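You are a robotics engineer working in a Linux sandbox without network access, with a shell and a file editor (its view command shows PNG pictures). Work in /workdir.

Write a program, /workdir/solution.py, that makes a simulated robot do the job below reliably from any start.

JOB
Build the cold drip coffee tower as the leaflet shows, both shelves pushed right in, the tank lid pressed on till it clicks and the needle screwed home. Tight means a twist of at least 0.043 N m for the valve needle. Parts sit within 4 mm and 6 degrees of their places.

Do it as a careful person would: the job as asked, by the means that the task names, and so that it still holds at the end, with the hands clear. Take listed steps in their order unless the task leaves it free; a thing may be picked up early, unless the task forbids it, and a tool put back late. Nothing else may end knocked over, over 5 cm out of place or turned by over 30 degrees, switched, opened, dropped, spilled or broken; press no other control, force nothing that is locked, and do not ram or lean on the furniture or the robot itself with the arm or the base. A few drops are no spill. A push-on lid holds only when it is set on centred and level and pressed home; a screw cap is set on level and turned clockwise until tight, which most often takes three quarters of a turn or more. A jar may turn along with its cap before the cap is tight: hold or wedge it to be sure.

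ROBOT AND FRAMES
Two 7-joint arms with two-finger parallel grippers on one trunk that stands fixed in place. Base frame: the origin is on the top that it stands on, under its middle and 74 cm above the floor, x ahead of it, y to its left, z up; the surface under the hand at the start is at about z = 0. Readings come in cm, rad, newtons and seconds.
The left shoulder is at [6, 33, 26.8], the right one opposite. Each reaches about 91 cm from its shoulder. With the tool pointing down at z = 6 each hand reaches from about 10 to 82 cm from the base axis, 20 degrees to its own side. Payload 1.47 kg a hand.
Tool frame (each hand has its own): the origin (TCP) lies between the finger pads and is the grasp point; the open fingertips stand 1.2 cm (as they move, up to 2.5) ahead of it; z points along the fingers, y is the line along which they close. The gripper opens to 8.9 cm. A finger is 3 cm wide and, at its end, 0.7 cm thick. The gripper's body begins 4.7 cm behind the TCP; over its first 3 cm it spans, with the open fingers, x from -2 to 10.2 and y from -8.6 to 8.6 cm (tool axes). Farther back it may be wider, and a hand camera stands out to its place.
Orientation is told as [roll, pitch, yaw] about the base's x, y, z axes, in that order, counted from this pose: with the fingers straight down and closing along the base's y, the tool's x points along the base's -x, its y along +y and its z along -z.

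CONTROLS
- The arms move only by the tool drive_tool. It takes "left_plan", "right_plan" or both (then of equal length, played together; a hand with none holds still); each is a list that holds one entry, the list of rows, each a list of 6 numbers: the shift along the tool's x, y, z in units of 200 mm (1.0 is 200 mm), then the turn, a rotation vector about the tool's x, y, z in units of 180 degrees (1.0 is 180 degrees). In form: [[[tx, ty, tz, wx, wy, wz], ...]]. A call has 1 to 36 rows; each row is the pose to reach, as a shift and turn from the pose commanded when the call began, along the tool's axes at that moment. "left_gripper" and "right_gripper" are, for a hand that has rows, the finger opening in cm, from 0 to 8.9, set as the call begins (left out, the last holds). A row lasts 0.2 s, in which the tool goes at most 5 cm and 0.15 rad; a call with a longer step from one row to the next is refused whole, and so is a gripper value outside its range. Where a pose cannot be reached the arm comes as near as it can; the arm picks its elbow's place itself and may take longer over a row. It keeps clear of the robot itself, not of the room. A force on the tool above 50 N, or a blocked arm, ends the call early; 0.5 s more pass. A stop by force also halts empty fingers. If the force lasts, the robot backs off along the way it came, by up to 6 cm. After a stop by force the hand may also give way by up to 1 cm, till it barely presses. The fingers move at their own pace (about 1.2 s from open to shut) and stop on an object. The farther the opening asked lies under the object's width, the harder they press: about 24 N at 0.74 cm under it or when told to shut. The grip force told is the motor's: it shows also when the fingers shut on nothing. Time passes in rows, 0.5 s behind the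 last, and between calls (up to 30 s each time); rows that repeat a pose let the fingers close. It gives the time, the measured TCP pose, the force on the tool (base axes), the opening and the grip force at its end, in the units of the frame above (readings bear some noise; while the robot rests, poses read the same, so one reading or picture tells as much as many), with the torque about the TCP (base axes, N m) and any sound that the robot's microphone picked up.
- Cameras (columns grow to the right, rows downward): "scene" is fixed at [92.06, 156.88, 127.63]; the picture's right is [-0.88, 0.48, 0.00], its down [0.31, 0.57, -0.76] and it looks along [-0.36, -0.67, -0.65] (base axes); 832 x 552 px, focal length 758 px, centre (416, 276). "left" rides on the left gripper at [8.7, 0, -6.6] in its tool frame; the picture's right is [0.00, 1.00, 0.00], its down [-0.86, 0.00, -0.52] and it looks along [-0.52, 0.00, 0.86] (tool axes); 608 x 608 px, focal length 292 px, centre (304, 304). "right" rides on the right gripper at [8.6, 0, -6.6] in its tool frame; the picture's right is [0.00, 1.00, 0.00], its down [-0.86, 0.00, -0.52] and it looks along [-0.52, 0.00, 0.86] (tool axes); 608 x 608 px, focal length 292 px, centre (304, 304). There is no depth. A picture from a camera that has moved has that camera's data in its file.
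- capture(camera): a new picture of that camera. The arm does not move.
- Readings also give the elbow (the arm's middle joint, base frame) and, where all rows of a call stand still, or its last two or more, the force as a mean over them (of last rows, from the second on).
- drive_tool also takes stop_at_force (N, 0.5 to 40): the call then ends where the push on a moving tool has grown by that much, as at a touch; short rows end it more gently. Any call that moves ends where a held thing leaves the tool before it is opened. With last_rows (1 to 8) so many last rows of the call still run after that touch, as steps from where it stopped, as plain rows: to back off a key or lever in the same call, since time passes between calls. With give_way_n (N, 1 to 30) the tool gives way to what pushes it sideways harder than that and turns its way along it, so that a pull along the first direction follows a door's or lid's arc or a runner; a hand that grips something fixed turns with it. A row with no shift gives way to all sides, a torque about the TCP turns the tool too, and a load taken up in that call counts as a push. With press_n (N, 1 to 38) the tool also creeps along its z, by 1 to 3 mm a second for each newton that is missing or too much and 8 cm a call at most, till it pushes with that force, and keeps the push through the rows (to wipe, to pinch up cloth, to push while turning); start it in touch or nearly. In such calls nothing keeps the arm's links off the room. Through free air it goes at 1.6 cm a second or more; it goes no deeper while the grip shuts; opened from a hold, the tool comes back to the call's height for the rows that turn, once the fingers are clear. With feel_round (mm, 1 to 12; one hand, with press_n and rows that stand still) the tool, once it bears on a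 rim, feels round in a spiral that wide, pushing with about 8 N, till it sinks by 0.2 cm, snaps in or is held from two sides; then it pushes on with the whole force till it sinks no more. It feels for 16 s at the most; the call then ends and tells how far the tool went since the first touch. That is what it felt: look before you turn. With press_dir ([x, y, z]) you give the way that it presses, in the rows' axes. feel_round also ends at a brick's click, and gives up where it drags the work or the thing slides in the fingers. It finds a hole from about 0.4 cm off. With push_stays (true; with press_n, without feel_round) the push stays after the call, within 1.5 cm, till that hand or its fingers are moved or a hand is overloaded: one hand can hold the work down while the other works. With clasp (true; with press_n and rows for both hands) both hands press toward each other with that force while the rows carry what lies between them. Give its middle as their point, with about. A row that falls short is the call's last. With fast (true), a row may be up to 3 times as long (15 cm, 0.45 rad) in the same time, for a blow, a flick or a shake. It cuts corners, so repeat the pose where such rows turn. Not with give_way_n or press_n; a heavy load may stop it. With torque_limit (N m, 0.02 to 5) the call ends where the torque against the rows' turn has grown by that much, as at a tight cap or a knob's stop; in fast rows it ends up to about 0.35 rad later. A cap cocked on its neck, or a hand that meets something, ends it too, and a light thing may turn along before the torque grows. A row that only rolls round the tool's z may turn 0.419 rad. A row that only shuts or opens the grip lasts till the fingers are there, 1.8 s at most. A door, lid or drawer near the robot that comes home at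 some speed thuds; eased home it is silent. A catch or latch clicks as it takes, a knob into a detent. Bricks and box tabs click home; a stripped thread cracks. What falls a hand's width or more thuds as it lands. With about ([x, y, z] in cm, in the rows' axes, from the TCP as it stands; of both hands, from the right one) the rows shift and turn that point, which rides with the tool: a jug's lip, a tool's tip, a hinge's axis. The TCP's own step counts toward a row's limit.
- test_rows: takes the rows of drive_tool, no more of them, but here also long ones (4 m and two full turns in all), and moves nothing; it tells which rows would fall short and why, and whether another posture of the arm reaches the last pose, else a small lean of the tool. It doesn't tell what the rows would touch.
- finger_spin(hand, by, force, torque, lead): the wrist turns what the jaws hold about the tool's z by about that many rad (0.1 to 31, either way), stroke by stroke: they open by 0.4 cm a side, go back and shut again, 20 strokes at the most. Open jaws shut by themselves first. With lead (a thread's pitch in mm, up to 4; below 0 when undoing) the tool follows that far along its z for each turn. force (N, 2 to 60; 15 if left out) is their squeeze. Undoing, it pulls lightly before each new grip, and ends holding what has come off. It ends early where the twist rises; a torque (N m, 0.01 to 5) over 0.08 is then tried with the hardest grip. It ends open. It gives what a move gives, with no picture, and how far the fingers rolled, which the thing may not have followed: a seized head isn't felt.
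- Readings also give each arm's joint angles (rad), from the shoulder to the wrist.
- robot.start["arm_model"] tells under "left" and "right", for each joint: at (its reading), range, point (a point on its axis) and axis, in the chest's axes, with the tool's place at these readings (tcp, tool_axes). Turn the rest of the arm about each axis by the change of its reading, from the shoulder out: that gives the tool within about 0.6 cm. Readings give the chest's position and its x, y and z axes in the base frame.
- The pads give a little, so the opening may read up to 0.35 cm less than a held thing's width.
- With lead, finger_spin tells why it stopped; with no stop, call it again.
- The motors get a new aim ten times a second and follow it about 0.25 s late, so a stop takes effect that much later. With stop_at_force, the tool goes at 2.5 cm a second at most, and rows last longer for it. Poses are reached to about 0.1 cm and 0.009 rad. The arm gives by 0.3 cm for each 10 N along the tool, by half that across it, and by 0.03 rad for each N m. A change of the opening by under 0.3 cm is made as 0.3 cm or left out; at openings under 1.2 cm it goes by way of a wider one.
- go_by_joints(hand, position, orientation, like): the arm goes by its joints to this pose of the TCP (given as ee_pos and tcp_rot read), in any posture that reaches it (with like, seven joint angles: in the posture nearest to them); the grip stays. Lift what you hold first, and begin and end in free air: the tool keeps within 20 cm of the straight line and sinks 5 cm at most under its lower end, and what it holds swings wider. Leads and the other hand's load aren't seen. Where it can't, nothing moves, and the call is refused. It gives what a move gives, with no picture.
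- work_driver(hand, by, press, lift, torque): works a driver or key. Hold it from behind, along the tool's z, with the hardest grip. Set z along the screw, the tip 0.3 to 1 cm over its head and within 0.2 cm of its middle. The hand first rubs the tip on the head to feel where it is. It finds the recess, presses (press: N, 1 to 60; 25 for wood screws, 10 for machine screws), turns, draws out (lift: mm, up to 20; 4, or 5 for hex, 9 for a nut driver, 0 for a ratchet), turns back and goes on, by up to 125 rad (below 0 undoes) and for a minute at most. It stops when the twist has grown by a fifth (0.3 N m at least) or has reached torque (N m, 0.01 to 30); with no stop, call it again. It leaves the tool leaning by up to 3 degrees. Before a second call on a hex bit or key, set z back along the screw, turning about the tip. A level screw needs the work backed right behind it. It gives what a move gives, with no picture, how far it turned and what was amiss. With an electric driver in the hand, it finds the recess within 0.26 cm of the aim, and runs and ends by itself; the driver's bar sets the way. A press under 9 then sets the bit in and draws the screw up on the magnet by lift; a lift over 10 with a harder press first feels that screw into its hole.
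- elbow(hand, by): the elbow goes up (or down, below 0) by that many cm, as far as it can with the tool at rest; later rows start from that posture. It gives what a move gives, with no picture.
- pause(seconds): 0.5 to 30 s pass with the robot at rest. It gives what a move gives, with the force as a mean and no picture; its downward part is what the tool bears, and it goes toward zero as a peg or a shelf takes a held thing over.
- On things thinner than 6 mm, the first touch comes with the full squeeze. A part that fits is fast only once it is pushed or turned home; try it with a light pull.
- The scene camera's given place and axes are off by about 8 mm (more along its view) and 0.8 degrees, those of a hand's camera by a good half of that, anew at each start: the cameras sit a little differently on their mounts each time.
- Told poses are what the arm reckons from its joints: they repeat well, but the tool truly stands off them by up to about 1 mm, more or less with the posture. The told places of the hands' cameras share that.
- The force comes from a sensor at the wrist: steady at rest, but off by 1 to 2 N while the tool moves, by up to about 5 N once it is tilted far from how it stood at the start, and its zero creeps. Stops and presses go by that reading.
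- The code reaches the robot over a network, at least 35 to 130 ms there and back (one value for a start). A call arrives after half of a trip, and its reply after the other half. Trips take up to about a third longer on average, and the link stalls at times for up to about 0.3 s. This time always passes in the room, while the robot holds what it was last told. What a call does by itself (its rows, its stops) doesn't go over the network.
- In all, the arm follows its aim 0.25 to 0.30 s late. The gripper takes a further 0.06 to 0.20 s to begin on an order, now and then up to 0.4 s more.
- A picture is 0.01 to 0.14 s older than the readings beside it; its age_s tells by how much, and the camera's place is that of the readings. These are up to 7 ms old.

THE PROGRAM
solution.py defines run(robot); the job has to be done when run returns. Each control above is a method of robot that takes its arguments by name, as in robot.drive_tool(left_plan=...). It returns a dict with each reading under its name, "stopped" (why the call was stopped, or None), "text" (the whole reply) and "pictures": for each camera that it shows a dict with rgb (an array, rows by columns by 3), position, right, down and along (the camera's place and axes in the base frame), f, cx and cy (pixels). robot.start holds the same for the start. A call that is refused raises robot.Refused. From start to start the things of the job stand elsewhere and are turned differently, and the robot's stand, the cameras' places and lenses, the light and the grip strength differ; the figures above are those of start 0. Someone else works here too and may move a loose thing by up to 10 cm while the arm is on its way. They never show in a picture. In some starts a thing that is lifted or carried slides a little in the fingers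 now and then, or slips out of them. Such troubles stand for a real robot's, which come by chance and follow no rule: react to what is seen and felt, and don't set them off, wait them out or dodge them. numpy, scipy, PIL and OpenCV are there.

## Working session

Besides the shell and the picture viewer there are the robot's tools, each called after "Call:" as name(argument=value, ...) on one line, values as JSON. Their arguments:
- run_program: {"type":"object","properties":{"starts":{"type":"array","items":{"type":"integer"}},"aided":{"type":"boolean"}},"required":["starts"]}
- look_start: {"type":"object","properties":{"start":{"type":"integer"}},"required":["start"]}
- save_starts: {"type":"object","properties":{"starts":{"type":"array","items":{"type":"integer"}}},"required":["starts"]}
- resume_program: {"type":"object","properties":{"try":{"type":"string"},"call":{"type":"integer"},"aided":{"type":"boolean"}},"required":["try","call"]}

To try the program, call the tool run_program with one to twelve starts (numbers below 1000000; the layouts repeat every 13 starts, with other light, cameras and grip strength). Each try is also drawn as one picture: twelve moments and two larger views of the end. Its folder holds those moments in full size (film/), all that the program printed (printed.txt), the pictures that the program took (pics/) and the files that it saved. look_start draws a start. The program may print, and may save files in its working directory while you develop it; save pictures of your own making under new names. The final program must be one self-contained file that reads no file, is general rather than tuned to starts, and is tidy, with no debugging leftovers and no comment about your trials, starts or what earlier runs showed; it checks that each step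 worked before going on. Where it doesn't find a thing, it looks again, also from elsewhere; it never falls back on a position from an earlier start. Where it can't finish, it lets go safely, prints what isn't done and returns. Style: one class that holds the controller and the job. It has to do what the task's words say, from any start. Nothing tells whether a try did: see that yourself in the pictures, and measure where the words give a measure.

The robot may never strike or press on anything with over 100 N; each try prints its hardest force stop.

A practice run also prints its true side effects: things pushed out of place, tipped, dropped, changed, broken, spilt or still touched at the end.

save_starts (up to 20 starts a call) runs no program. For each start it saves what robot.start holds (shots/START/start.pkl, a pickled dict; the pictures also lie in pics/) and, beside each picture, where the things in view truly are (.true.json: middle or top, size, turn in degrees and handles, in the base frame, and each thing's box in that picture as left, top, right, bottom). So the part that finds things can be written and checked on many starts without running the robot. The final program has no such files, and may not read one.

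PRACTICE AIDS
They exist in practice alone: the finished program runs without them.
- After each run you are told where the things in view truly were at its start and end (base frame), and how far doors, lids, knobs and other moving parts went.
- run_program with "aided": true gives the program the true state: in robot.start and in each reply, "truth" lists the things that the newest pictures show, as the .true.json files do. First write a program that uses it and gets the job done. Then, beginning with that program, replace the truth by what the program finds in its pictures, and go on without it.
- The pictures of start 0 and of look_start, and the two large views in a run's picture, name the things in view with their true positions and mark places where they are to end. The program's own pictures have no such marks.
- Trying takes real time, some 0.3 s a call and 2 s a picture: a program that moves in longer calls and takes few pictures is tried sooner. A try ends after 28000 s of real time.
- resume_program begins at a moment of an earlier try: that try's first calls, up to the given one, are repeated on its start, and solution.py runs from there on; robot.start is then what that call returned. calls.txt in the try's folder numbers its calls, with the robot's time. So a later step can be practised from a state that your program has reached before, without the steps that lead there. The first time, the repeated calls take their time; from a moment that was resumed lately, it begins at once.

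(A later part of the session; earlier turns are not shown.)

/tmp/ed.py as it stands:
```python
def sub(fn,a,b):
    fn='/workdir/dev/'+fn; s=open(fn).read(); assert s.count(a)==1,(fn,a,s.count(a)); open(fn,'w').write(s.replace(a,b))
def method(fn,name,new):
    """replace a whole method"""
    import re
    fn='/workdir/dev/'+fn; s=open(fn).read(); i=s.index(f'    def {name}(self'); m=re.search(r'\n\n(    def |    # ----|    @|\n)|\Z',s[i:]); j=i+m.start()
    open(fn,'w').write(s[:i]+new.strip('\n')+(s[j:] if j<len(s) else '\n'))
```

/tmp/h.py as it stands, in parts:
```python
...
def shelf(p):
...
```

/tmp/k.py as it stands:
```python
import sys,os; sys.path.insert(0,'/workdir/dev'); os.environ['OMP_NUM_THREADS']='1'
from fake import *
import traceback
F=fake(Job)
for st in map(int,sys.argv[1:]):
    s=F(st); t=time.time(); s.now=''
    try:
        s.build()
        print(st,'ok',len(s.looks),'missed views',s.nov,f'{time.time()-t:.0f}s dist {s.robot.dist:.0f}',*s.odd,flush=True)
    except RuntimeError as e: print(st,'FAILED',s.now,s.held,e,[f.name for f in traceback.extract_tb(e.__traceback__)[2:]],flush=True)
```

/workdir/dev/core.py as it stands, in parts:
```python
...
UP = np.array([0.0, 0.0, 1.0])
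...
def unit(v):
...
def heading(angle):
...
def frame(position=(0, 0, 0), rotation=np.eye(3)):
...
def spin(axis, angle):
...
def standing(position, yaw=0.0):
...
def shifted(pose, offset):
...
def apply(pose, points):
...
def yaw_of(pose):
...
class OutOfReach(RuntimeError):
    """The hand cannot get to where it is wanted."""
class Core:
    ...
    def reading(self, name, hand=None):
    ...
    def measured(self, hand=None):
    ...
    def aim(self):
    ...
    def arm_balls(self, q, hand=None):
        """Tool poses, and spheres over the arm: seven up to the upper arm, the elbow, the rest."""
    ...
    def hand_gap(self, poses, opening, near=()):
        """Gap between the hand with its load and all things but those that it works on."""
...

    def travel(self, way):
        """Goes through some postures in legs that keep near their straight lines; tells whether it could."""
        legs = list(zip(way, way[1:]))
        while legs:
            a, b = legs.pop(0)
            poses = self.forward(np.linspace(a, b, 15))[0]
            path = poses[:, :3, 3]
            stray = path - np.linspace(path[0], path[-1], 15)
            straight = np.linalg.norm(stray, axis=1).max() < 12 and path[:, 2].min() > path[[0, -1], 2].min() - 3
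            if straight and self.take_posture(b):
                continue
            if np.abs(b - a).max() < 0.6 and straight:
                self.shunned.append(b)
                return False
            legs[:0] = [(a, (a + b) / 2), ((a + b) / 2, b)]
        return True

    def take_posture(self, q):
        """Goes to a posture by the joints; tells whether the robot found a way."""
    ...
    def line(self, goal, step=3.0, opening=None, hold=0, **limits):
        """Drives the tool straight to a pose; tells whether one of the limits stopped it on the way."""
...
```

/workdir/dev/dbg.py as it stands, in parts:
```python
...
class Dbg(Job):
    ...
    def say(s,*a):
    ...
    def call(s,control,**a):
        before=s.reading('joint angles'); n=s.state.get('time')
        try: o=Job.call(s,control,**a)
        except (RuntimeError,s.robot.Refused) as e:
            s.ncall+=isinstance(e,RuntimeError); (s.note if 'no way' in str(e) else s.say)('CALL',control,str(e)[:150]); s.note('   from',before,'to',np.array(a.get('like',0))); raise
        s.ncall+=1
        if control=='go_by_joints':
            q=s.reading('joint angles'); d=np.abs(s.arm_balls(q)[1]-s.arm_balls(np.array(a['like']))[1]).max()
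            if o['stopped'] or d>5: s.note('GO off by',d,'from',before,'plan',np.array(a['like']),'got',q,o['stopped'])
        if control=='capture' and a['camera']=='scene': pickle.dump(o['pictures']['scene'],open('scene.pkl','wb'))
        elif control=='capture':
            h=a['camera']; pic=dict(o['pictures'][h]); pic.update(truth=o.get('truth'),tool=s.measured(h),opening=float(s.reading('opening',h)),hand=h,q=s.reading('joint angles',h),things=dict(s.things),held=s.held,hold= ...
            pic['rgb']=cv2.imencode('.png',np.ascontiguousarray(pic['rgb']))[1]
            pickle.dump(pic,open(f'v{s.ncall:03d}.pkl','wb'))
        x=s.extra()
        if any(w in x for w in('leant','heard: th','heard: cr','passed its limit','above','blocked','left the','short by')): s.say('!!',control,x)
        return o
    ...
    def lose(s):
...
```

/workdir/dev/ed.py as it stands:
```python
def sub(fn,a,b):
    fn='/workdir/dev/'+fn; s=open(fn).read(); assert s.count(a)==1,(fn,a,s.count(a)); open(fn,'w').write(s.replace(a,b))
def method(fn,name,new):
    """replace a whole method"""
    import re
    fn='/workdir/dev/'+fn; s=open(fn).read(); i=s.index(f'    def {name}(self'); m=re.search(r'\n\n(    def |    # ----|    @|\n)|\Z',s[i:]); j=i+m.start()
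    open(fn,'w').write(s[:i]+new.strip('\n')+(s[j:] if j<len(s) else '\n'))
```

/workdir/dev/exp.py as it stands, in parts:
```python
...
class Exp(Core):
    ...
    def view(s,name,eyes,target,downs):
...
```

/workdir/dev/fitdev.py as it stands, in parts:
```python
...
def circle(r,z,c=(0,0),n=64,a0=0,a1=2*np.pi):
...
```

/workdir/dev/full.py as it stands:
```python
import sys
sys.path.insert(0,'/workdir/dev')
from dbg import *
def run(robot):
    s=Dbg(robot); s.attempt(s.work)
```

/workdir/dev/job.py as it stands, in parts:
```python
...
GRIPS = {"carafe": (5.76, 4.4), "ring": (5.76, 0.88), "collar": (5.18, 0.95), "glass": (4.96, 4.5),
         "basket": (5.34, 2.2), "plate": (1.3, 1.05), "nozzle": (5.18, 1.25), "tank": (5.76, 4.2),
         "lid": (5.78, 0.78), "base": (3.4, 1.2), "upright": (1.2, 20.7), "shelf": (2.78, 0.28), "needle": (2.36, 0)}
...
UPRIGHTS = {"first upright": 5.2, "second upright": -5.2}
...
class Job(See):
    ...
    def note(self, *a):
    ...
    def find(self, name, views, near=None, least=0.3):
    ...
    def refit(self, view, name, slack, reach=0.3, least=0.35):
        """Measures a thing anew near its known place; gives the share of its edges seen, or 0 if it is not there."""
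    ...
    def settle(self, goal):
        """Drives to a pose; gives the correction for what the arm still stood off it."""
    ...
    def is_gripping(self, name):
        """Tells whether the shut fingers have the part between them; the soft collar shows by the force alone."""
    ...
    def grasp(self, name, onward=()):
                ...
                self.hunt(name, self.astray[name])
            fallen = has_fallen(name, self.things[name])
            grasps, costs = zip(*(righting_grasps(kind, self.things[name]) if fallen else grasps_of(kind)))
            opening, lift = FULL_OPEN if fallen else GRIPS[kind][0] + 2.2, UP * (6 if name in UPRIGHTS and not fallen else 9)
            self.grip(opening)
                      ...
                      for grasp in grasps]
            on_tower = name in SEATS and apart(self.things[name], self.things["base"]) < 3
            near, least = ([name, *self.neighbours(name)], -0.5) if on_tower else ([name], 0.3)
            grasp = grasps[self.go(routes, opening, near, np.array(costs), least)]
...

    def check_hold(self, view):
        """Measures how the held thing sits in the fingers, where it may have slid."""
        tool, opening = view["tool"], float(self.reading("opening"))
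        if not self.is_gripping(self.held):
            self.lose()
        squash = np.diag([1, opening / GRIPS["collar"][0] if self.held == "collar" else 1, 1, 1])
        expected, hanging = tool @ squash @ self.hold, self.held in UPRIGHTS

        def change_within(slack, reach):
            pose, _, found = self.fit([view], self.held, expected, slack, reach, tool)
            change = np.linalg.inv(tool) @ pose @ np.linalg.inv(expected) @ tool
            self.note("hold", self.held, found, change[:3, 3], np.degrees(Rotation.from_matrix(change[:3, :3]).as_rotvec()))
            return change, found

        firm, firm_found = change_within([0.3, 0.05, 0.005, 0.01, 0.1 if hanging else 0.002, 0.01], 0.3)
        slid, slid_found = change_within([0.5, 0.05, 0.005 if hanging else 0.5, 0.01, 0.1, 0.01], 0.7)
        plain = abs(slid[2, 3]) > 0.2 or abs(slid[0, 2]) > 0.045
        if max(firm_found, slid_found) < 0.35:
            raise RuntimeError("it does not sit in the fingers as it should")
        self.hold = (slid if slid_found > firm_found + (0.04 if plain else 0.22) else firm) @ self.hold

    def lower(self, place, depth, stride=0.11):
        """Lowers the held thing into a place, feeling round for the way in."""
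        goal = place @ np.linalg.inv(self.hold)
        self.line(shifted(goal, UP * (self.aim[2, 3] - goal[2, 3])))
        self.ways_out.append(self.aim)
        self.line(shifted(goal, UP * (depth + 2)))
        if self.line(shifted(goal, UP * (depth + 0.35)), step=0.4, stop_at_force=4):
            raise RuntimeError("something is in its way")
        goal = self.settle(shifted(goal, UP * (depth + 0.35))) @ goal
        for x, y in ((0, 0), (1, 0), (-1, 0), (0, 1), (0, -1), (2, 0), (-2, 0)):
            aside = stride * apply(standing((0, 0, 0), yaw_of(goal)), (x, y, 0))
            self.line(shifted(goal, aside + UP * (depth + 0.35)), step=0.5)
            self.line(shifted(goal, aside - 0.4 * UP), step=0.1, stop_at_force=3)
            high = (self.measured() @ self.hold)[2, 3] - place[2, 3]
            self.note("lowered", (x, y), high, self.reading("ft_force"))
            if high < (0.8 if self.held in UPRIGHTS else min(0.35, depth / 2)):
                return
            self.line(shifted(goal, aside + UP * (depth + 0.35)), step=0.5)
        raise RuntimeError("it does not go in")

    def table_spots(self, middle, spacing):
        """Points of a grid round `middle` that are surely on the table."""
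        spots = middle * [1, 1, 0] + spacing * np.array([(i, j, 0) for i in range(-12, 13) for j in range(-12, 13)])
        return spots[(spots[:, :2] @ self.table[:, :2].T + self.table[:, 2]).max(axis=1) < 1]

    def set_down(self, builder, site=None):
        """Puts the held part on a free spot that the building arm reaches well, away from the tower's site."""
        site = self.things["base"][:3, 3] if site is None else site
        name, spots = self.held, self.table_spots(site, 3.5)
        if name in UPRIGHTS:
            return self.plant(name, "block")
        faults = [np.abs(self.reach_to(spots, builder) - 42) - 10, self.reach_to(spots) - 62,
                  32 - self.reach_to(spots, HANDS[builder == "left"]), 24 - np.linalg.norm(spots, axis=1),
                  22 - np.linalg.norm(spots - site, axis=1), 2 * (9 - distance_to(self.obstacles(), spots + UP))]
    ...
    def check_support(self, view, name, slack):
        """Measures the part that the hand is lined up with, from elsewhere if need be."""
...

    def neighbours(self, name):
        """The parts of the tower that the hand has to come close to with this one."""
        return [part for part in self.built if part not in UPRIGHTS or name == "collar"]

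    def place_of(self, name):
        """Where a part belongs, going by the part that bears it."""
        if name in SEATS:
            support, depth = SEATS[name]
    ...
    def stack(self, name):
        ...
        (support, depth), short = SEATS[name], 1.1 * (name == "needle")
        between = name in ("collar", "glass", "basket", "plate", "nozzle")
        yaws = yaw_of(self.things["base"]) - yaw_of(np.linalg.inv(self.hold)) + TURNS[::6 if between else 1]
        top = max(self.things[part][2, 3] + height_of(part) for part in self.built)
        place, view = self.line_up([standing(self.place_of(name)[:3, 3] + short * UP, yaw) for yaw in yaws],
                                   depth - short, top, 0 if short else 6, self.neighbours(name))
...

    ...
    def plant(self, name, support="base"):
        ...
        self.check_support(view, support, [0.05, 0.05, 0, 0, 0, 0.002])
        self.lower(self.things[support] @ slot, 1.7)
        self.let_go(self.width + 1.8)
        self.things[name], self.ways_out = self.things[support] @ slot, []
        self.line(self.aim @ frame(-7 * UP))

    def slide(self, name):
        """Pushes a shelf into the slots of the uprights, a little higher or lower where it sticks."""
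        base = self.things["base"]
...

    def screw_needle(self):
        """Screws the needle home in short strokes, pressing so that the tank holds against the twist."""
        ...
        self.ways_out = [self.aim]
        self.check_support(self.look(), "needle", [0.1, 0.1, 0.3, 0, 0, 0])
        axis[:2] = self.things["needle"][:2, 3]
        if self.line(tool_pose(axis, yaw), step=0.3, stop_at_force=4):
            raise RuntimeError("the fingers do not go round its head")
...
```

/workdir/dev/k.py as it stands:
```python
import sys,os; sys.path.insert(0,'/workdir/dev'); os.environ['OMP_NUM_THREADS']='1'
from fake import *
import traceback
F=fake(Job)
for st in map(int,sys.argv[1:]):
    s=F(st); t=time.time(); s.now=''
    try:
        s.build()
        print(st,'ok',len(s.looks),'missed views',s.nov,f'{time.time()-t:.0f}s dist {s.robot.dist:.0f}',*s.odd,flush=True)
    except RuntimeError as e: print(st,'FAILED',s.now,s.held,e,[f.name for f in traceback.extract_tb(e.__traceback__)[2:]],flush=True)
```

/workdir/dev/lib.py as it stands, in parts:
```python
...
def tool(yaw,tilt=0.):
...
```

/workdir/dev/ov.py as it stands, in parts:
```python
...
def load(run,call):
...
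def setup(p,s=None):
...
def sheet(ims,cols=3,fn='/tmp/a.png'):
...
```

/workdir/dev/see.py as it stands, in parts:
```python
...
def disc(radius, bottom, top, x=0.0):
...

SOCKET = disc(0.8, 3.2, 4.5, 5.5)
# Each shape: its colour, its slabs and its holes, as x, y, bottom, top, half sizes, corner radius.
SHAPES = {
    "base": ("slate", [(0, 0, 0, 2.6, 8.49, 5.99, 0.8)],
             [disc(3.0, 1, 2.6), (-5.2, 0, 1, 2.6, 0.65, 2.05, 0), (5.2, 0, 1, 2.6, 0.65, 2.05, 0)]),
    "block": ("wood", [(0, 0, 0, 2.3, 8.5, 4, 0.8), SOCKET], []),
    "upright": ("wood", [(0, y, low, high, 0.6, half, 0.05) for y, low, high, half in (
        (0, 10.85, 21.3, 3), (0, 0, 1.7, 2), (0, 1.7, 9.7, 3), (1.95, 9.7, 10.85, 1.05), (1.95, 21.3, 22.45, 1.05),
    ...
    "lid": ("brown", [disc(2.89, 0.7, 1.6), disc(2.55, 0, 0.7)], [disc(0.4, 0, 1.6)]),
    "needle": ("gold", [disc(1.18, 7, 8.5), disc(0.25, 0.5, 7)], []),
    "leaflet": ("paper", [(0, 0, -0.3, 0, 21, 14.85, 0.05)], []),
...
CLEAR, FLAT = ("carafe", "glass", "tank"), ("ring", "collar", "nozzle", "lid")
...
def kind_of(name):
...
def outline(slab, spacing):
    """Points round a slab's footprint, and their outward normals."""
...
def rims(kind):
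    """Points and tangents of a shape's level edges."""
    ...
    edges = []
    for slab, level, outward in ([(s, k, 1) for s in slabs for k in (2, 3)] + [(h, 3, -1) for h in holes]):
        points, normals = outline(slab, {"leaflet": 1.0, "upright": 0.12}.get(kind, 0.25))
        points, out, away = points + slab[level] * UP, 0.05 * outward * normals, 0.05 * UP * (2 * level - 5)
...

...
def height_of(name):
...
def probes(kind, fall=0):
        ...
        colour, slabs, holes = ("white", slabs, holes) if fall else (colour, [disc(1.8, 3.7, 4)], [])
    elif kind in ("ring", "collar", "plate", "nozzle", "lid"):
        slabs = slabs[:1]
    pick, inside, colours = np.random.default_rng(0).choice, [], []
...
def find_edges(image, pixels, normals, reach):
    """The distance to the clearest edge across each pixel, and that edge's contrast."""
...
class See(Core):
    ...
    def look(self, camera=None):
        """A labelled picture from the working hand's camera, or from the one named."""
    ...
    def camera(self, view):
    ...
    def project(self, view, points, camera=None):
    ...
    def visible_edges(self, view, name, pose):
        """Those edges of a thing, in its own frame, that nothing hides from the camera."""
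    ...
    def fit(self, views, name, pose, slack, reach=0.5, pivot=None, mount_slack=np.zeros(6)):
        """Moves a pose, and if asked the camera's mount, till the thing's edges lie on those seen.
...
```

```bash
cd /workdir/dev; cat /tmp/all.txt; ls -la /tmp/k1.txt /tmp/k2.txt; cat /tmp/k1.txt /tmp/k2.txt; cat > holds.py <<'E'
"""collects the check_hold views of all logged runs"""
import sys,os,re; sys.path.insert(0,'/workdir/dev')
from ov import *
np.set_printoptions(precision=2,suppress=True,linewidth=200)
def cases(kind,pat=('044','048','051','05[3-9]','06')):
    for d in sorted(x for q in pat for x in glob.glob(f'/workdir/runs/{q}*')):
        if not os.path.exists(d+'/log.txt'): continue
        seen=set()
        for l in open(d+'/log.txt'):
            m=re.match(r'#(\d+) hold (.*?) [\d.]+ \[',l)
            if m and kind_of(m.group(2))==kind and m.group(1) not in seen and os.path.exists(f'{d}/v{int(m.group(1)):03d}.pkl'):
                seen.add(m.group(1)); yield d.split('/')[-1],int(m.group(1))
def truth(p,pose):
    k=kind_of(p['held']); T=[t for t in p['truth'] or [] if t['name'].split()[-1]==k]
    mid=apply(pose,UP*height_of(k)/2 if k!='shelf' else (0,-1.6,.5))
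    if not T: return None
    t=min(T,key=lambda t:np.linalg.norm(np.array(t['centre'])-mid)); e=np.array(t['centre'])-mid
    return (e,t['tilt']) if np.linalg.norm(e)<4 else None
E
python3 - <<'E'
import sys; sys.path.insert(0,'/workdir/dev')
from holds import *
p=load('051_start74',375); s,v=setup(p); print([t for t in p['truth'] if 'needle' in t['name']])
s.load=np.zeros((0,4)); hold=frame(rotation=spin('y',np.radians(5.25)))@s.hold
for h in (s.hold,hold):
    place=standing(s.things['lid'][:3,3]+UP*(1.6-6.4+1.1-.4),yaw_of(v['tool']@h)); goal=place@np.linalg.inv(h)
    for dx in (0,.3,-.3): print(s.hand_gap(shifted(goal,dx*heading(yaw_of(goal)))[None],2.36,['lid','tank','nozzle']),end='')
    print(goal)
for k in ('needle','upright','carafe'): print(k,len(list(cases(k))))
E
```

```text
-rw-r--r-- 1 agent agent 337 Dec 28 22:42 /tmp/k1.txt
-rw-r--r-- 1 agent agent 345 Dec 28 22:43 /tmp/k2.txt
   set down carafe left
   drag [20.  25.8] [35.  27.3] 30.0
   grasp base [0.72 4.3  3.89] -0.3
0 ok 81 missed views 0 322s dist 84 lowersh- collar+
   drag [24.9 31.5] [36.9 30. ] 31.0
   grasp base [ 0.72 -4.3   3.89] -0.3
1 ok 79 missed views 0 263s dist 97
   grasp basket [0.   0.55 4.34] -0.25
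2 ok 76 missed views 0 205s dist 89
   drag [ 22.2 -23.7] [ 28.2 -14.7] 29.0
   grasp base [-0.72  4.3   3.89] -0.3
   grasp collar [-0.3  -0.52  3.3 ] -0.25
upper shelf: it needs another grip
   set down upper shelf right
   grasp nozzle [0.12 0.21 3.74] 0.2
6 ok 81 missed views 0 597s dist 103 lowersh- glass+ plate- uppersh+
7 ok 76 missed views 0 240s dist 79 needle- needle+
[{'name': 'valve needle', 'centre': [35.3, 31.8, 38.7], 'size': [2.4, 2.4, 8.5], 'yaw': 72.0, 'tilt': 0, 'foot_top_z': [34.4, 42.9]}]
[0.28][0.55][0.02][[ 0.    0.99 -0.11 35.59]
 [ 0.02 -0.11 -0.99 33.52]
 [-1.   -0.   -0.02 33.18]
 [ 0.    0.    0.    1.  ]]
[-0.77][-1.05][-0.49][[-0.01  0.99 -0.11 35.59]
 [-0.07 -0.11 -0.99 33.52]
 [-1.   -0.    0.07 33.18]
 [ 0.    0.    0.    1.  ]]
needle 23
upright 63
carafe 26
```

```bash
cd /workdir/dev; python3 - <<'E'
import sys; sys.path.insert(0,'/workdir/dev')
from holds import *
ims=[]
for r,c in (('051_start74',375),('051_start68',438),('051_start72',0),('051_start73',0)):
    if not c: c=[x for d,x in cases('needle') if d==r][0]
    p=load(r,c); s,v=setup(p); T=v['tool']@s.hold; e=apply(T,[(0,0,0),(0,0,.5),(0,0,1),(0,0,7)]); px=s.project(v,e)
    c0=px[1]; z=10; M=np.array([[z,0,200-z*c0[0]],[0,z,200-z*c0[1]]]); im=cv2.warpAffine(np.ascontiguousarray(p['rgb']),M,(400,400),flags=cv2.INTER_CUBIC)
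    for q in px@M[:,:2].T+M[:,2]: cv2.circle(im,tuple(q.astype(int)),3,(255,0,0),-1)
    for q in s.project(v,apply(T,s.visible_edges(v,'needle',T)[:,:3]))@M[:,:2].T+M[:,2]: cv2.circle(im,tuple(q.astype(int)),2,(0,255,0),-1)
    ims.append(im); print(truth(p,T),np.linalg.norm(e[0]-s.camera(v)[:3,3]))
sheet(ims,4)
E
```

```text
(array([-0.03,  0.  , -0.03]), 0) 8.126894925554684
(array([0.01, 0.03, 0.01]), 0) 14.328183367420152
(array([ 0.01, -0.07,  0.15]), 0) 10.386920518065718
(array([0.04, 0.02, 0.08]), 1) 10.61930641139009
```

View /tmp/a.png

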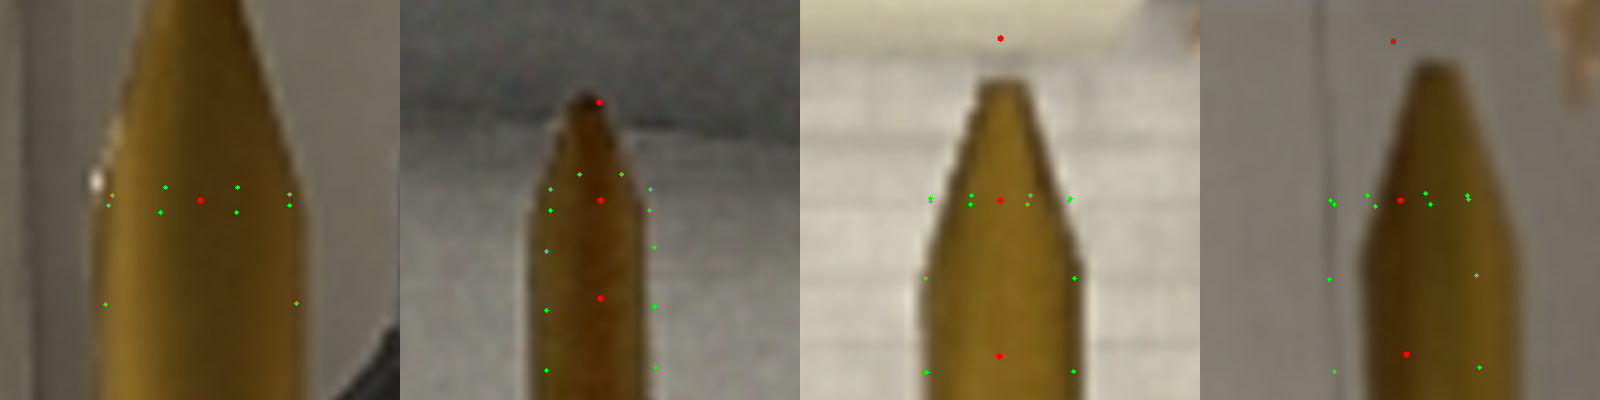

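```bash
cd /workdir/dev; cat > /tmp/n.py <<'E'
import sys; sys.path.insert(0,'/workdir/dev')
from holds import *
import see
C=[(d,c,load(d,c)) for d,c in cases('needle')]
V=[(d,c,p,*setup(p)) for d,c,p in C]
pickle.dump([(d,c,p,v) for d,c,p,s,v in V],open('/tmp/needles.pkl','wb'))
for r,tip in ((0.25,0),(0.265,0),(0.275,0),(0.27,1)):
    SHAPES['needle']=('gold',[disc(1.18,7,8.5),disc(r,0.6,7)]+[disc(0.1,0,0.6)]*tip,[]); rims.cache_clear()
    out=[]
    for d,c,p,s,v in V:
        T=v['tool']@s.hold
        pose,_,f=s.fit([v],'needle',T,[.3,.05,.3,.01,.1,.01],.3,v['tool'])
        t=truth(p,pose); ch=np.linalg.inv(v['tool'])@pose@np.linalg.inv(T)@v['tool']
        out.append((f,np.degrees(ch[0,2]),t[0]@heading(yaw_of(v['tool'])) if t else 9,t[0][2] if t else 9,t[1] if t else 9))
    print(r,tip); print(np.array(out).T.round(2))
E
python3 /tmp/n.py
```

```text
0.25 0
[[ 0.75  0.68  0.77  0.71  0.68  0.58  0.    0.72  0.84  0.69  0.92  0.68  0.66  0.8   0.64  0.71  0.95  0.58  0.72  0.93  0.58  0.73  0.77]
 [ 0.5  -0.12  1.4   3.56  0.73  0.61  0.    2.92  1.4  -1.25  1.41 -2.3  -2.03  1.19  0.22  5.09  0.55 -0.81  1.82 -0.21 -0.93  0.7   0.79]
 [ 0.05 -0.09 -0.07 -0.21 -0.09  0.03  0.07 -0.73 -0.32  0.12 -0.03  0.25  0.28 -0.1  -0.   -0.28 -0.03 -0.   -0.21  0.03  0.07  0.45  0.01]
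 [-0.06  0.09  0.1  -0.02  0.04 -0.16 -0.14 -0.12 -0.01 -0.01  0.04 -0.16 -0.15  0.15  0.06  0.04 -0.06  0.1   0.19  0.02  0.03  0.15 -0.05]
 [ 1.    1.    0.    0.    0.    1.    0.    8.    8.    0.    0.    1.    0.    0.    1.    0.    1.    1.    0.    0.    0.    5.    0.  ]]
0.265 0
[[ 0.88  0.64  0.78  0.74  0.7   0.67  0.    0.71  0.86  0.92  0.97  0.76  0.7   0.81  0.74  0.75  0.97  0.7   0.79  0.95  0.68  0.81  0.96]
 [ 0.19  0.41  0.96  0.23  0.15  2.13  0.    2.16  1.08 -1.21  0.1  -2.41 -1.76  1.32 -0.37  4.82  0.46  0.6   1.39 -0.22  3.47  0.24  0.81]
 [ 0.06 -0.12  0.02 -0.04 -0.05 -0.17  0.07 -0.67 -0.3   0.09  0.08  0.25  0.23 -0.1   0.   -0.28  0.05 -0.08 -0.13  0.06 -0.3   0.42 -0.02]
 [-0.06  0.1   0.05 -0.11  0.02 -0.07 -0.14 -0.12 -0.01 -0.    0.02 -0.15 -0.11  0.15  0.06  0.06 -0.06  0.12  0.15  0.02  0.17  0.15 -0.04]
 [ 1.    1.    0.    0.    0.    1.    0.    8.    8.    0.    0.    1.    0.    0.    1.    0.    1.    1.    0.    0.    0.    5.    0.  ]]
0.275 0
[[ 0.86  0.8   0.78  0.74  0.72  0.72  0.    0.7   0.8   0.93  0.96  0.8   0.79  0.74  0.77  0.77  0.97  0.73  0.87  0.93  0.78  0.78  0.97]
 [ 0.3   0.88  0.48 -0.01 -0.41  0.8   0.    0.65  0.46 -1.22  0.06 -2.36 -1.41  0.16 -0.64  3.74  0.41 -0.11  0.3  -0.25 -0.38 -0.09  0.91]
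 [ 0.07 -0.17  0.07 -0.01 -0.   -0.04  0.07 -0.49 -0.26  0.13  0.1   0.25  0.18 -0.03  0.02 -0.15  0.12 -0.04  0.01  0.12 -0.02  0.41  0.05]
 [-0.06  0.12  0.03 -0.13 -0.01 -0.11 -0.14 -0.14 -0.02 -0.02  0.02 -0.16 -0.09  0.13  0.05 -0.03 -0.07  0.09  0.08  0.02  0.11  0.15 -0.05]
 [ 1.    1.    0.    0.    0.    1.    0.    8.    8.    0.    0.    1.    0.    0.    1.    0.    1.    1.    0.    0.    0.    5.    0.  ]]
0.27 1
[[ 0.87  0.58  0.72  0.68  0.68  0.64  0.    0.7   0.79  0.84  0.93  0.72  0.76  0.74  0.73  0.76  0.94  0.7   0.8   0.94  0.68  0.75  0.94]
 [ 0.2  -0.62  0.17  1.11 -0.51  3.57  0.    0.88 -0.63 -1.18 -0.07  0.27  0.08 -1.   -0.67 -0.19  0.38 -0.84  0.07 -0.22 -1.02  0.13  0.78]
 [ 0.07  0.04  0.09 -0.1   0.06 -0.22  0.07 -0.46 -0.1   0.05  0.1   0.01  0.01  0.1   0.04  0.07  0.11  0.06  0.02  0.08  0.08  0.41  0.05]
 [-0.06 -0.04  0.01  0.04 -0.1   0.04 -0.14 -0.16 -0.11  0.01  0.02 -0.04  0.01  0.06  0.04  0.04 -0.07 -0.05  0.08  0.02  0.01  0.13 -0.05]
 [ 1.    1.    0.    0.    0.    1.    0.    8.    8.    0.    0.    1.    0.    0.    1.    0.    1.    1.    0.    0.    0.    5.    0.  ]]
```

```bash
cd /workdir; cp -r dev dev_old4; cd dev; python3 - <<'E'
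from ed import *
sub('see.py','SOCKET = disc(0.8, 3.2, 4.5, 5.5)','SOCKET, POINT = disc(0.8, 3.2, 4.5, 5.5), disc(0.09, 0, 0.7)')
sub('see.py','disc(0.25, 0.5, 7)]','disc(0.273, 0.6, 7), POINT]')
sub('see.py','outline(slab, {"leaflet": 1.0, "upright": 0.12}.get(kind, 0.25))','outline(slab, 0.03 if slab == POINT else {"leaflet": 1.0, "upright": 0.12}.get(kind, 0.25))')
sub('see.py','''    elif kind in ("ring", "collar", "plate", "nozzle", "lid"):
        slabs = slabs[:1]''','''    elif kind in (*FLAT, "plate", "needle"):
        slabs = slabs[:-1] if kind == "needle" else slabs[:1]''')
E
cat > /tmp/n2.py <<'E'
import sys; sys.path.insert(0,'/workdir/dev')
from holds import *
def rim_share(self,view,name,pose):
    edges=self.visible_edges(view,name,pose); edges=edges[edges[:,5]==0]
    if len(edges)<5: return 0
    at=self.project(view,apply(pose,edges[:,:3])); normals=unit(self.project(view,apply(pose,edges[:,:3]+.01*edges[:,3:]))-at)[:,::-1]*[-1,1]
    o,c=find_edges(view['lab'],at,normals,1.5)
    return np.mean((np.abs(o)<.9)*c**2/(c**2+2))
kind=sys.argv[1]
for d,c in list(cases(kind))[::int(sys.argv[2])]+[('051_start70',121),('051_start70',313)]*(kind=='upright'):
    p=load(d,c); s,v=setup(p); tool=v['tool']; T=tool@s.hold; out=[]
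    def one(start,slack,reach):
        pose,_,f=s.fit([v],s.held,start,slack,reach,tool); t=truth(p,pose); ch=np.linalg.inv(tool)@pose@np.linalg.inv(T)@tool
        return (rim_share(s,v,s.held,pose),f,np.degrees(ch[0,2]),t[0]@heading(yaw_of(tool)) if t else 9,t[0][2] if t else 9,t[1] if t else 9)
    firm=one(T,[0.3, 0.05, 0.15 if kind=='needle' else .005, 0.01, 0.1 if kind=='upright' else 0.002, 0.01],.3)
    for drop in (0,.5,1,1.5):
        for tilt in ((0,) if kind=='upright' else (0,.1,-.1)):
            out.append(one(shifted(tool@frame(rotation=spin('y',tilt))@s.hold,-drop*UP),[.4,.05,.4,.01,.08,.01],.4))
    out.sort(key=lambda o:-o[0]-o[1]); b=out[0]; o2=[o for o in out if abs(o[2]-b[2])>2 or abs(o[4]-b[4])>.25][:1]
    f=lambda o:'%.2f %.2f t%4.1f x%5.2f z%5.2f'%o[:5]
    print(d[1:3]+d[9:],c,'T%d'%firm[5],f(firm),'|',f(b),'|',*map(f,o2))
E
(python3 /tmp/n2.py needle 1 > /tmp/o1.txt 2>&1 & python3 /tmp/n2.py upright 4 > /tmp/o2.txt 2>&1; wait); cat /tmp/o1.txt; echo; cat /tmp/o2.txt
```

```text
4426 405 T1 0.77 0.88 t-0.0 x-0.02 z-0.06 | 0.79 0.90 t 0.7 x 0.05 z-0.05 | 0.43 0.70 t-3.7 x 0.22 z-0.14
4427 410 T1 0.57 0.59 t-0.0 x 0.02 z-0.05 | 0.61 0.78 t 5.5 x-0.44 z 0.10 | 0.59 0.65 t-5.4 x 0.28 z-0.12
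4434 376 T0 0.64 0.72 t 0.0 x 0.11 z 0.00 | 0.64 0.78 t 0.5 x 0.10 z-0.00 | 0.43 0.60 t-7.4 x 0.33 z 0.09
4435 388 T0 0.62 0.72 t-0.0 x-0.01 z 0.03 | 0.72 0.77 t-2.4 x 0.13 z 0.01 | 0.68 0.77 t-5.6 x 0.22 z-0.00
4437 366 T0 0.47 0.61 t-0.0 x 0.04 z-0.10 | 0.57 0.68 t-5.4 x 0.25 z-0.18 | 0.56 0.66 t-0.3 x 0.06 z-0.11
4855 496 T1 0.56 0.72 t-0.0 x 0.03 z 0.06 | 0.67 0.76 t-1.5 x 0.10 z 0.04 | 0.65 0.65 t-5.7 x 0.24 z 0.01
4857 417 T0 0.00 0.00 t 0.0 x 0.07 z-0.14 | 0.00 0.00 t 0.0 x 0.07 z-0.14 | 0.00 0.00 t 5.7 x-0.33 z 0.02
4859 427 T8 0.43 0.59 t 0.0 x-0.57 z-0.16 | 0.76 0.88 t 0.1 x-0.15 z-0.12 | 0.60 0.76 t-6.1 x-0.04 z 0.03
4859 457 T8 0.63 0.77 t-0.0 x-0.12 z-0.12 | 0.68 0.80 t-0.4 x-0.10 z-0.12 | 0.64 0.80 t-6.9 x 0.09 z-0.02
4859 505 T0 0.59 0.76 t-0.0 x 0.01 z 0.02 | 0.65 0.82 t 1.6 x-0.26 z 0.11 | 0.65 0.77 t 4.5 x-0.16 z 0.09
5168 438 T0 0.82 0.90 t-0.0 x 0.08 z 0.02 | 0.84 0.91 t 0.2 x 0.10 z 0.02 | 0.58 0.77 t-4.7 x 0.29 z-0.07
5169 375 T1 0.49 0.60 t 0.0 x-0.12 z 0.06 | 0.64 0.60 t 3.0 x-0.34 z 0.12 | 0.61 0.56 t 6.7 x-1.07 z 0.52
5171 499 T0 0.62 0.76 t-0.0 x 0.02 z 0.00 | 0.67 0.79 t 5.7 x-0.25 z-0.06 | 0.62 0.76 t-0.4 x 0.02 z 0.01
5172 373 T0 0.68 0.74 t-0.0 x 0.08 z 0.04 | 0.64 0.71 t-3.7 x 0.12 z 0.06 | 0.61 0.74 t-0.8 x 0.10 z 0.05
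5173 351 T1 0.63 0.77 t 0.0 x-0.22 z 0.23 | 0.64 0.78 t 1.0 x-0.27 z 0.21 | 0.65 0.74 t 3.2 x-0.30 z 0.19
5174 375 T0 0.63 0.77 t-0.0 x 0.06 z 0.04 | 0.63 0.78 t-0.4 x 0.08 z 0.04 | 0.65 0.71 t-4.8 x 0.22 z 0.03
5175 375 T1 0.86 0.91 t 0.0 x 0.04 z-0.06 | 0.86 0.91 t 0.5 x 0.09 z-0.06 | 0.59 0.80 t 5.5 x-0.37 z 0.01
5176 387 T1 0.43 0.62 t-0.0 x-0.01 z-0.03 | 0.63 0.72 t-1.2 x 0.08 z-0.06 | 0.64 0.62 t-5.0 x 0.19 z-0.10
5177 365 T0 0.72 0.84 t-0.0 x 0.05 z 0.05 | 0.74 0.85 t 0.1 x 0.06 z 0.05 | 0.76 0.80 t 3.6 x-0.49 z 0.33
5178 398 T0 0.86 0.90 t-0.0 x 0.06 z 0.02 | 0.86 0.90 t-0.2 x 0.06 z 0.02 | 0.52 0.60 t-0.4 x 0.19 z 1.51
5179 404 T0 0.60 0.70 t-0.0 x 0.01 z 0.02 | 0.68 0.72 t-1.3 x 0.10 z 0.00 | 0.57 0.66 t 4.9 x-0.39 z 1.70
5179 439 T5 0.59 0.73 t-0.0 x 0.37 z 0.09 | 0.68 0.75 t-6.2 x-0.08 z-0.04 | 0.60 0.73 t 0.4 x 0.40 z 0.10
5179 492 T0 0.78 0.87 t 0.0 x 0.00 z-0.05 | 0.85 0.91 t 1.2 x 0.09 z-0.05 | 0.52 0.78 t-4.3 x 0.28 z-0.14

4426 131 T0 0.79 0.88 t 0.5 x 0.04 z-0.02 | 0.81 0.89 t 0.7 x 0.06 z 0.05 | 0.80 0.88 t 0.1 x 0.11 z 0.33
4430 92 T0 0.65 0.84 t 0.2 x 0.05 z-0.09 | 0.67 0.84 t 0.4 x 0.08 z 0.01 | 0.65 0.84 t-0.0 x 0.08 z 0.30
4435 105 T0 0.82 0.90 t 0.8 x-0.02 z-0.01 | 0.78 0.88 t 0.4 x-0.08 z-0.19 | 0.73 0.84 t 0.1 x-0.03 z 0.26
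4437 93 T0 0.69 0.88 t 0.5 x 0.05 z-0.07 | 0.66 0.88 t 0.5 x 0.04 z-0.11 | 0.62 0.81 t-0.0 x 0.05 z 0.22
4853 120 T0 0.53 0.79 t 0.4 x 0.03 z-0.05 | 0.61 0.80 t 0.3 x 0.12 z 0.47 | 0.59 0.80 t 0.3 x 0.01 z-0.10
4855 149 T0 0.71 0.88 t 0.1 x 0.04 z-0.05 | 0.72 0.89 t 0.2 x 0.05 z-0.04 | 0.62 0.81 t-0.0 x 0.08 z 0.27
4859 121 T0 0.66 0.85 t 0.2 x 0.05 z-0.07 | 0.72 0.89 t 0.1 x 0.11 z 0.30 | 0.72 0.88 t 0.4 x 0.08 z 0.02
5169 91 T0 0.73 0.89 t 0.1 x 0.00 z-0.01 | 0.70 0.87 t 0.6 x 0.04 z 0.04 | 0.48 0.69 t-0.6 x 0.02 z 0.80
5170 151 T0 0.61 0.77 t 1.6 x-0.19 z-1.33 | 0.75 0.87 t 1.0 x-0.17 z-0.24 | 0.66 0.81 t 2.0 x-0.22 z-1.26
5170 252 T2 0.72 0.81 t-0.2 x 0.04 z-1.41 | 0.73 0.85 t 0.5 x-0.08 z-0.96 | 0.74 0.83 t-1.0 x 0.09 z-0.06
5170 297 T2 0.74 0.80 t-0.5 x-0.22 z-1.41 | 0.80 0.88 t-2.1 x 0.00 z-0.06 | 0.76 0.86 t-1.9 x-0.09 z-0.56
5170 327 T1 0.71 0.79 t-0.3 x-0.10 z-1.84 | 0.71 0.81 t-0.4 x-0.11 z-1.85 | 0.72 0.80 t 0.8 x-0.08 z-0.66
5172 122 T0 0.75 0.95 t 0.1 x-0.03 z-0.07 | 0.74 0.95 t 0.2 x-0.01 z-0.05 | 0.56 0.91 t-0.1 x 0.02 z 0.41
5174 121 T0 0.67 0.86 t 0.1 x 0.02 z-0.05 | 0.80 0.91 t 0.6 x 0.05 z 0.03 | 0.56 0.77 t-0.5 x 0.06 z 0.85
5176 112 T0 0.70 0.87 t 0.2 x-0.03 z-0.06 | 0.75 0.91 t 0.0 x-0.01 z 0.02 | 0.71 0.88 t-0.1 x 0.03 z 0.29
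5178 152 T0 0.75 0.90 t 0.1 x 0.06 z-0.06 | 0.75 0.90 t 0.1 x 0.08 z-0.03 | 0.69 0.88 t-0.2 x 0.10 z 0.25
5170 121 T2 0.49 0.67 t 1.1 x-0.31 z-1.33 | 0.65 0.79 t-0.9 x-0.13 z-0.24 | 0.60 0.78 t-0.2 x-0.24 z-1.28
5170 313 T2 0.71 0.77 t-0.9 x-0.13 z-1.79 | 0.73 0.82 t-0.7 x-0.18 z-1.07 | 0.73 0.80 t-0.5 x-0.21 z-0.27
```

```bash
cd /workdir/dev; python3 - <<'E'
from ed import *
method('core.py','travel','''
    def travel(self, way):
        """Goes through some postures in short legs, on which the robot takes no ways of its own; tells whether it could."""
        for a, b in zip(way, way[1:]):
            stride = np.array([1, 1, 1, 1, 1, 1, 1.6]) * (0.7 if min(a[5], b[5]) > 0.5 else 0.35)
            for q in np.linspace(a, b, int(np.abs((b - a) / stride).max()) + 2)[1:]:
                if not self.take_posture(q):
                    self.shunned.append(q)
                    return False
                planned, reached = self.arm_balls([q, self.reading("joint angles")])[1]
                if np.abs(reached - planned).max() > 5:
                    return False
        return True
''')
method('job.py','check_hold','''
    def check_hold(self, view):
        """Measures how the held thing sits in the fingers, where it may have slid."""
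        tool, opening = view["tool"], float(self.reading("opening"))
        if not self.is_gripping(self.held):
            self.lose()
        squash = np.diag([1, opening / GRIPS["collar"][0] if self.held == "collar" else 1, 1, 1])
        expected, hanging, thin = tool @ squash @ self.hold, self.held in UPRIGHTS, self.held == "needle"

        def change_within(slack, reach, drop=0.0):
            pose, _, found = self.fit([view], self.held, shifted(expected, -drop * UP), slack, reach, tool)
            change = np.linalg.inv(tool) @ pose @ np.linalg.inv(expected) @ tool
            self.note("hold", self.held, found, change[:3, 3], np.degrees(Rotation.from_matrix(change[:3, :3]).as_rotvec()))
            return found - 0.06 * drop, change

        firm_found, firm = change_within([0.3, 0.05, 0.15 if thin else 0.005, 0.01, 0.1 if hanging else 0.002, 0.01], 0.3)
        slid_found, slid = max((change_within([0.5, 0.05, 0.005 if hanging else 0.5, 0.01, 0.1, 0.01], 0.7, drop)
                                for drop in ((0, 0.8, 1.6) if self.held in (*CLEAR, "basket") else [0])), key=lambda find: find[0])
        plain = not thin and (abs(slid[2, 3]) > 0.2 or abs(slid[0, 2]) > 0.045)
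        if max(firm_found, slid_found) < 0.35:
            raise RuntimeError("it does not sit in the fingers as it should")
        self.hold = (slid if slid_found > firm_found + (0.04 if plain else 0.22) else firm) @ self.hold
''')
method('job.py','lower','''
    def lower(self, place, depth, stride=0.11):
        """Lowers the held thing into a place, feeling round for the way in."""
        goal = place @ np.linalg.inv(self.hold)
        self.line(shifted(goal, UP * (self.aim[2, 3] - goal[2, 3])))
        self.ways_out.append(self.aim)
        self.line(shifted(goal, UP * (depth + 3)))
        if self.line(shifted(goal, UP * (depth + 0.35)), step=0.4, stop_at_force=4):
            raise RuntimeError("something is in its way")
        goal = self.settle(shifted(goal, UP * (depth + 0.35))) @ goal
        for x, y in ((0, 0), (1, 0), (-1, 0), (0, 1), (0, -1), (2, 0), (-2, 0)):
            aside = stride * apply(standing((0, 0, 0), yaw_of(goal)), (x, y, 0))
            self.line(shifted(goal, aside + UP * (depth + 0.35)), step=0.5)
            # A needle whose point is off hangs aslant, so its head comes back over the hole on the way down.
            self.line(shifted(goal, aside * (self.held != "needle") - 0.4 * UP), step=0.1, stop_at_force=3)
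            high = (self.measured() @ self.hold)[2, 3] - place[2, 3]
            self.note("lowered", (x, y), high, self.reading("ft_force"))
            if high < {"upright": 0.8, "collar": 0.55}.get(kind_of(self.held), min(0.35, depth / 2)):
                return
            self.line(shifted(goal, aside + UP * (depth + 0.35)), step=0.5)
        raise RuntimeError("it does not go in")

    def feel_slide(self, spot):
        """Touches the held thing down on a level spot, which tells how far it has slid down in the fingers."""
        goal = spot @ np.linalg.inv(self.hold)
        self.line(shifted(self.aim, UP * (goal[2, 3] + 3.5 - self.aim[2, 3])), step=1)
        self.line(shifted(goal, 3.5 * UP))
        self.line(shifted(goal, -1.0 * UP), step=0.15, stop_at_force=3)
        pose = self.measured() @ self.hold
        self.note("felt", pose[2, 3] - spot[2, 3])
        self.hold = np.linalg.inv(self.measured()) @ shifted(pose, UP * (spot[2, 3] - pose[2, 3]))
        self.line(shifted(self.aim, 3 * UP))
''')
method('job.py','neighbours','''
    def neighbours(self, name):
        """The parts of the tower that the hand has to come close to with this one."""
        if name == "needle":
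            return ["tank", "lid"]
        return [part for part in self.built if part not in UPRIGHTS or name == "collar"]
''')
sub('job.py','''        self.lower(self.things[support] @ slot, 1.7)
''','''        try:
            self.lower(self.things[support] @ slot, 1.7)
        except RuntimeError:
            if self.held:
                self.feel_slide(self.things[support] @ slot @ frame((0, 2.6, 1.7)))
            raise
''')
sub('job.py','''        between = name in ("collar", "glass", "basket", "plate", "nozzle")
''','''        between = name in ("collar", "glass", "basket", "plate", "nozzle")
        if name == "collar" and abs(self.hold[0, 2]) > 0.15:
            raise OutOfReach("it needs another grip")
''')
sub('job.py','''        self.check_support(self.look(), "needle", [0.1, 0.1, 0.3, 0, 0, 0])
        axis[:2] = self.things["needle"][:2, 3]
''','''        self.measure_needle()
        axis[:2] = self.things["needle"][:2, 3]
''')
sub('job.py','''        self.check_support(self.look(), "needle", [0.1, 0.1, 0.3, 0, 0, 0])
        if self.things["needle"][2, 3] > home''','''        self.measure_needle()
        if self.things["needle"][2, 3] > home''')
sub('job.py','''    def screw_needle(self):''','''    def measure_needle(self):
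        """Measures the needle's head, starting from the lid, which may have shifted with its shelf."""
        view = self.look()
        if self.refit(view, "lid", [0.5, 0.5, 0, 0, 0, 0], 0.8):
            self.things["needle"][:2, 3] = self.things["lid"][:2, 3]
        self.check_support(view, "needle", [0.1, 0.1, 0.3, 0, 0, 0])

    def screw_needle(self):''')
sub('dbg.py',"s.note('GO off by'","s.say('GO off by'")
E
cat > /tmp/n3.py <<'E'
import sys; sys.path.insert(0,'/workdir/dev')
from holds import *
for kind in sys.argv[1:]:
  out=[]
  for d,c in list(cases(kind))[::2]+[('048_start54',54)]*(kind=='carafe'):
    p=load(d,c); s,v=setup(p); h0=s.hold.copy(); s.width=GRIPS[kind][0]; s.is_gripping=lambda n:True; row=[]
    for up,tilt in ((0,0),(.7,.05),(1.3,-.05)):
        s.hold=np.linalg.inv(v['tool'])@shifted(v['tool']@frame(rotation=spin('y',tilt))@h0,up*UP)
        try: s.check_hold(v); t=truth(p,v['tool']@s.hold); row+=[np.linalg.norm(t[0][:2]),t[0][2]] if t else [0,0]
        except RuntimeError: row+=[9,9]
    out.append(row)
  print(kind); print(np.array(out).T.round(2))
E
(python3 /tmp/n3.py carafe glass > /tmp/o1.txt 2>&1 & python3 /tmp/n3.py tank basket > /tmp/o2.txt 2>&1; wait); cat /tmp/o1.txt /tmp/o2.txt
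```

```text
carafe
[[ 0.02  0.03  0.16  0.12  0.08  0.12  0.08  0.03  0.09  0.14  0.08  0.12  0.11  0.09]
 [-0.04  0.03  0.03  0.02  0.01 -0.02  0.01 -0.02 -0.    0.05  0.01  0.05  0.02 -0.02]
 [ 0.02  0.01  0.13  0.09  0.03  0.12  0.07  0.02  0.05  0.13  0.04  0.11  0.07  0.09]
 [-0.11  0.02 -0.08 -0.01 -0.03 -0.03  0.   -0.04 -0.06  0.06 -0.01  0.06 -0.02 -0.02]
 [ 0.02  0.01  0.1   0.08  0.03  0.12  0.07  0.02  0.05  0.13  0.04  0.11  0.07  0.02]
 [-0.12  0.02 -0.08 -0.01 -0.04 -0.03  0.01 -0.04 -0.06  0.06 -0.01  0.06 -0.02 -0.21]]
glass
[[ 0.04  0.03  0.17  0.11  0.07  0.02  0.09  0.05  0.04  0.04  0.06]
 [-0.04  0.04 -0.04  0.03  0.02 -0.09 -0.07  0.08 -0.08  0.01 -0.06]
 [ 0.03  0.08  0.07  0.05  0.06  0.02  0.14  0.05  0.04  0.14  0.26]
 [-0.01  0.16 -0.11 -0.01  0.   -0.07 -0.11  0.08 -0.09 -0.06 -0.77]
 [ 0.03  0.12  0.03  0.24  0.58  0.03  0.17  0.05  0.04  0.05  0.12]
 [-0.04  0.19 -0.15  0.11  0.25 -0.07 -0.28  0.08 -0.08  0.02  0.06]]
tank
[[ 0.13  0.15  0.11  0.14  0.11  0.06  0.2   0.05  0.07  0.03  0.04]
 [ 0.01  0.02  0.02  0.08  0.03 -0.03 -0.05  0.02  0.05  0.    0.  ]
 [ 0.1   0.11  0.09  0.13  0.07  0.09  0.21  0.07  0.05  0.04  0.04]
 [-0.03 -0.11  0.    0.07  0.01 -0.   -0.04 -0.14  0.03  0.01  0.01]
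 [ 0.1   0.09  0.09  0.12  0.07  0.09  0.21  0.08  0.06  0.02  0.04]
 [-0.02 -0.09  0.    0.07  0.01 -0.   -0.03 -0.15  0.03  0.01  0.01]]
basket
[[ 0.11  0.07  0.02  0.07  0.09  0.06  0.12  0.07  0.05  0.13  0.01]
 [ 0.02 -0.07 -0.02 -0.05  0.03  0.03  0.06  0.05  0.    0.04  0.03]
 [ 0.1   0.16  0.16  0.08  0.03  0.06  0.05  0.32  0.07  0.03  0.12]
 [ 0.05 -0.    0.03 -0.03  0.03  0.1   0.07  0.04  0.05  0.11  0.07]
 [ 0.1   0.16  0.15  0.08  0.03  0.08  0.05  0.1   0.07  0.03  0.15]
 [ 0.04 -0.01  0.02 -0.04  0.03  0.11  0.06  0.11  0.04  0.1   0.09]]
```

```bash
cd /workdir; cp dev/full.py solution.py; cd dev; sed -n 1,76p fake.py | grep -n "go_by\|def " | head -30; timeout 500 python3 /tmp/k.py 3 2>&1 | tail -4
```

```text
11:    def __init__(r,st):
16:    def reply(r,text='',stopped=None):
21:    def go_by_joints(r,hand,position,orientation,like):
24:    def drive_tool(r,**a):
35:def fake(cls):
37:        def __init__(s,st,true=None):
39:        def grip(s,w):
43:        def grasp(s,name,*a,**k):
50:        def drag_base(s,spot): s.now='drag'; print('   drag',s.things['base'][:2,3],spot[:2],s.reach_to(spot).round()); cls.drag_base(s,spot); s.true['base']=s.things['base']
51:        def set_down(s,*b): print('   set down',s.held,s.hand); cls.set_down(s,*b)
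52:        def travel(s,way):
56:        def view_point(s,*a):
59:        def choose(s,routes,opening,near=(),costs=0.,least=.3):
69:        def screw_needle(s): s.now='needle'; s.picking=True; cls.screw_needle(s); s.picking=False
71:        def shelf_is_in(s,name): s.now='push'; cls.shelf_is_in(s,name); r=name in s.seen; s.seen=s.seen+(name,); return r
72:        def choose_front(s): s.now='front'; cls.choose_front(s)
73:        def look(s,c=None): s.looks.append((s.hand,s.measured())); return dict(hand=s.hand,tool=s.measured())
74:        def search(s,views,name,near=None,fall=0): return (0.,None) if fall else (1.,s.true[name] if name in s.true else s.things[name])
75:        def fit(s,views,name,pose,*a,**k): return pose,s.mounts[s.hand],1.
   set down plate left
   drag [24.1 24.6] [39.1 29.1] 33.0
   grasp base [ 0.   -4.3   3.64] 0.0
3 ok 81 missed views 0 102s dist 82 needle- needle*+
```

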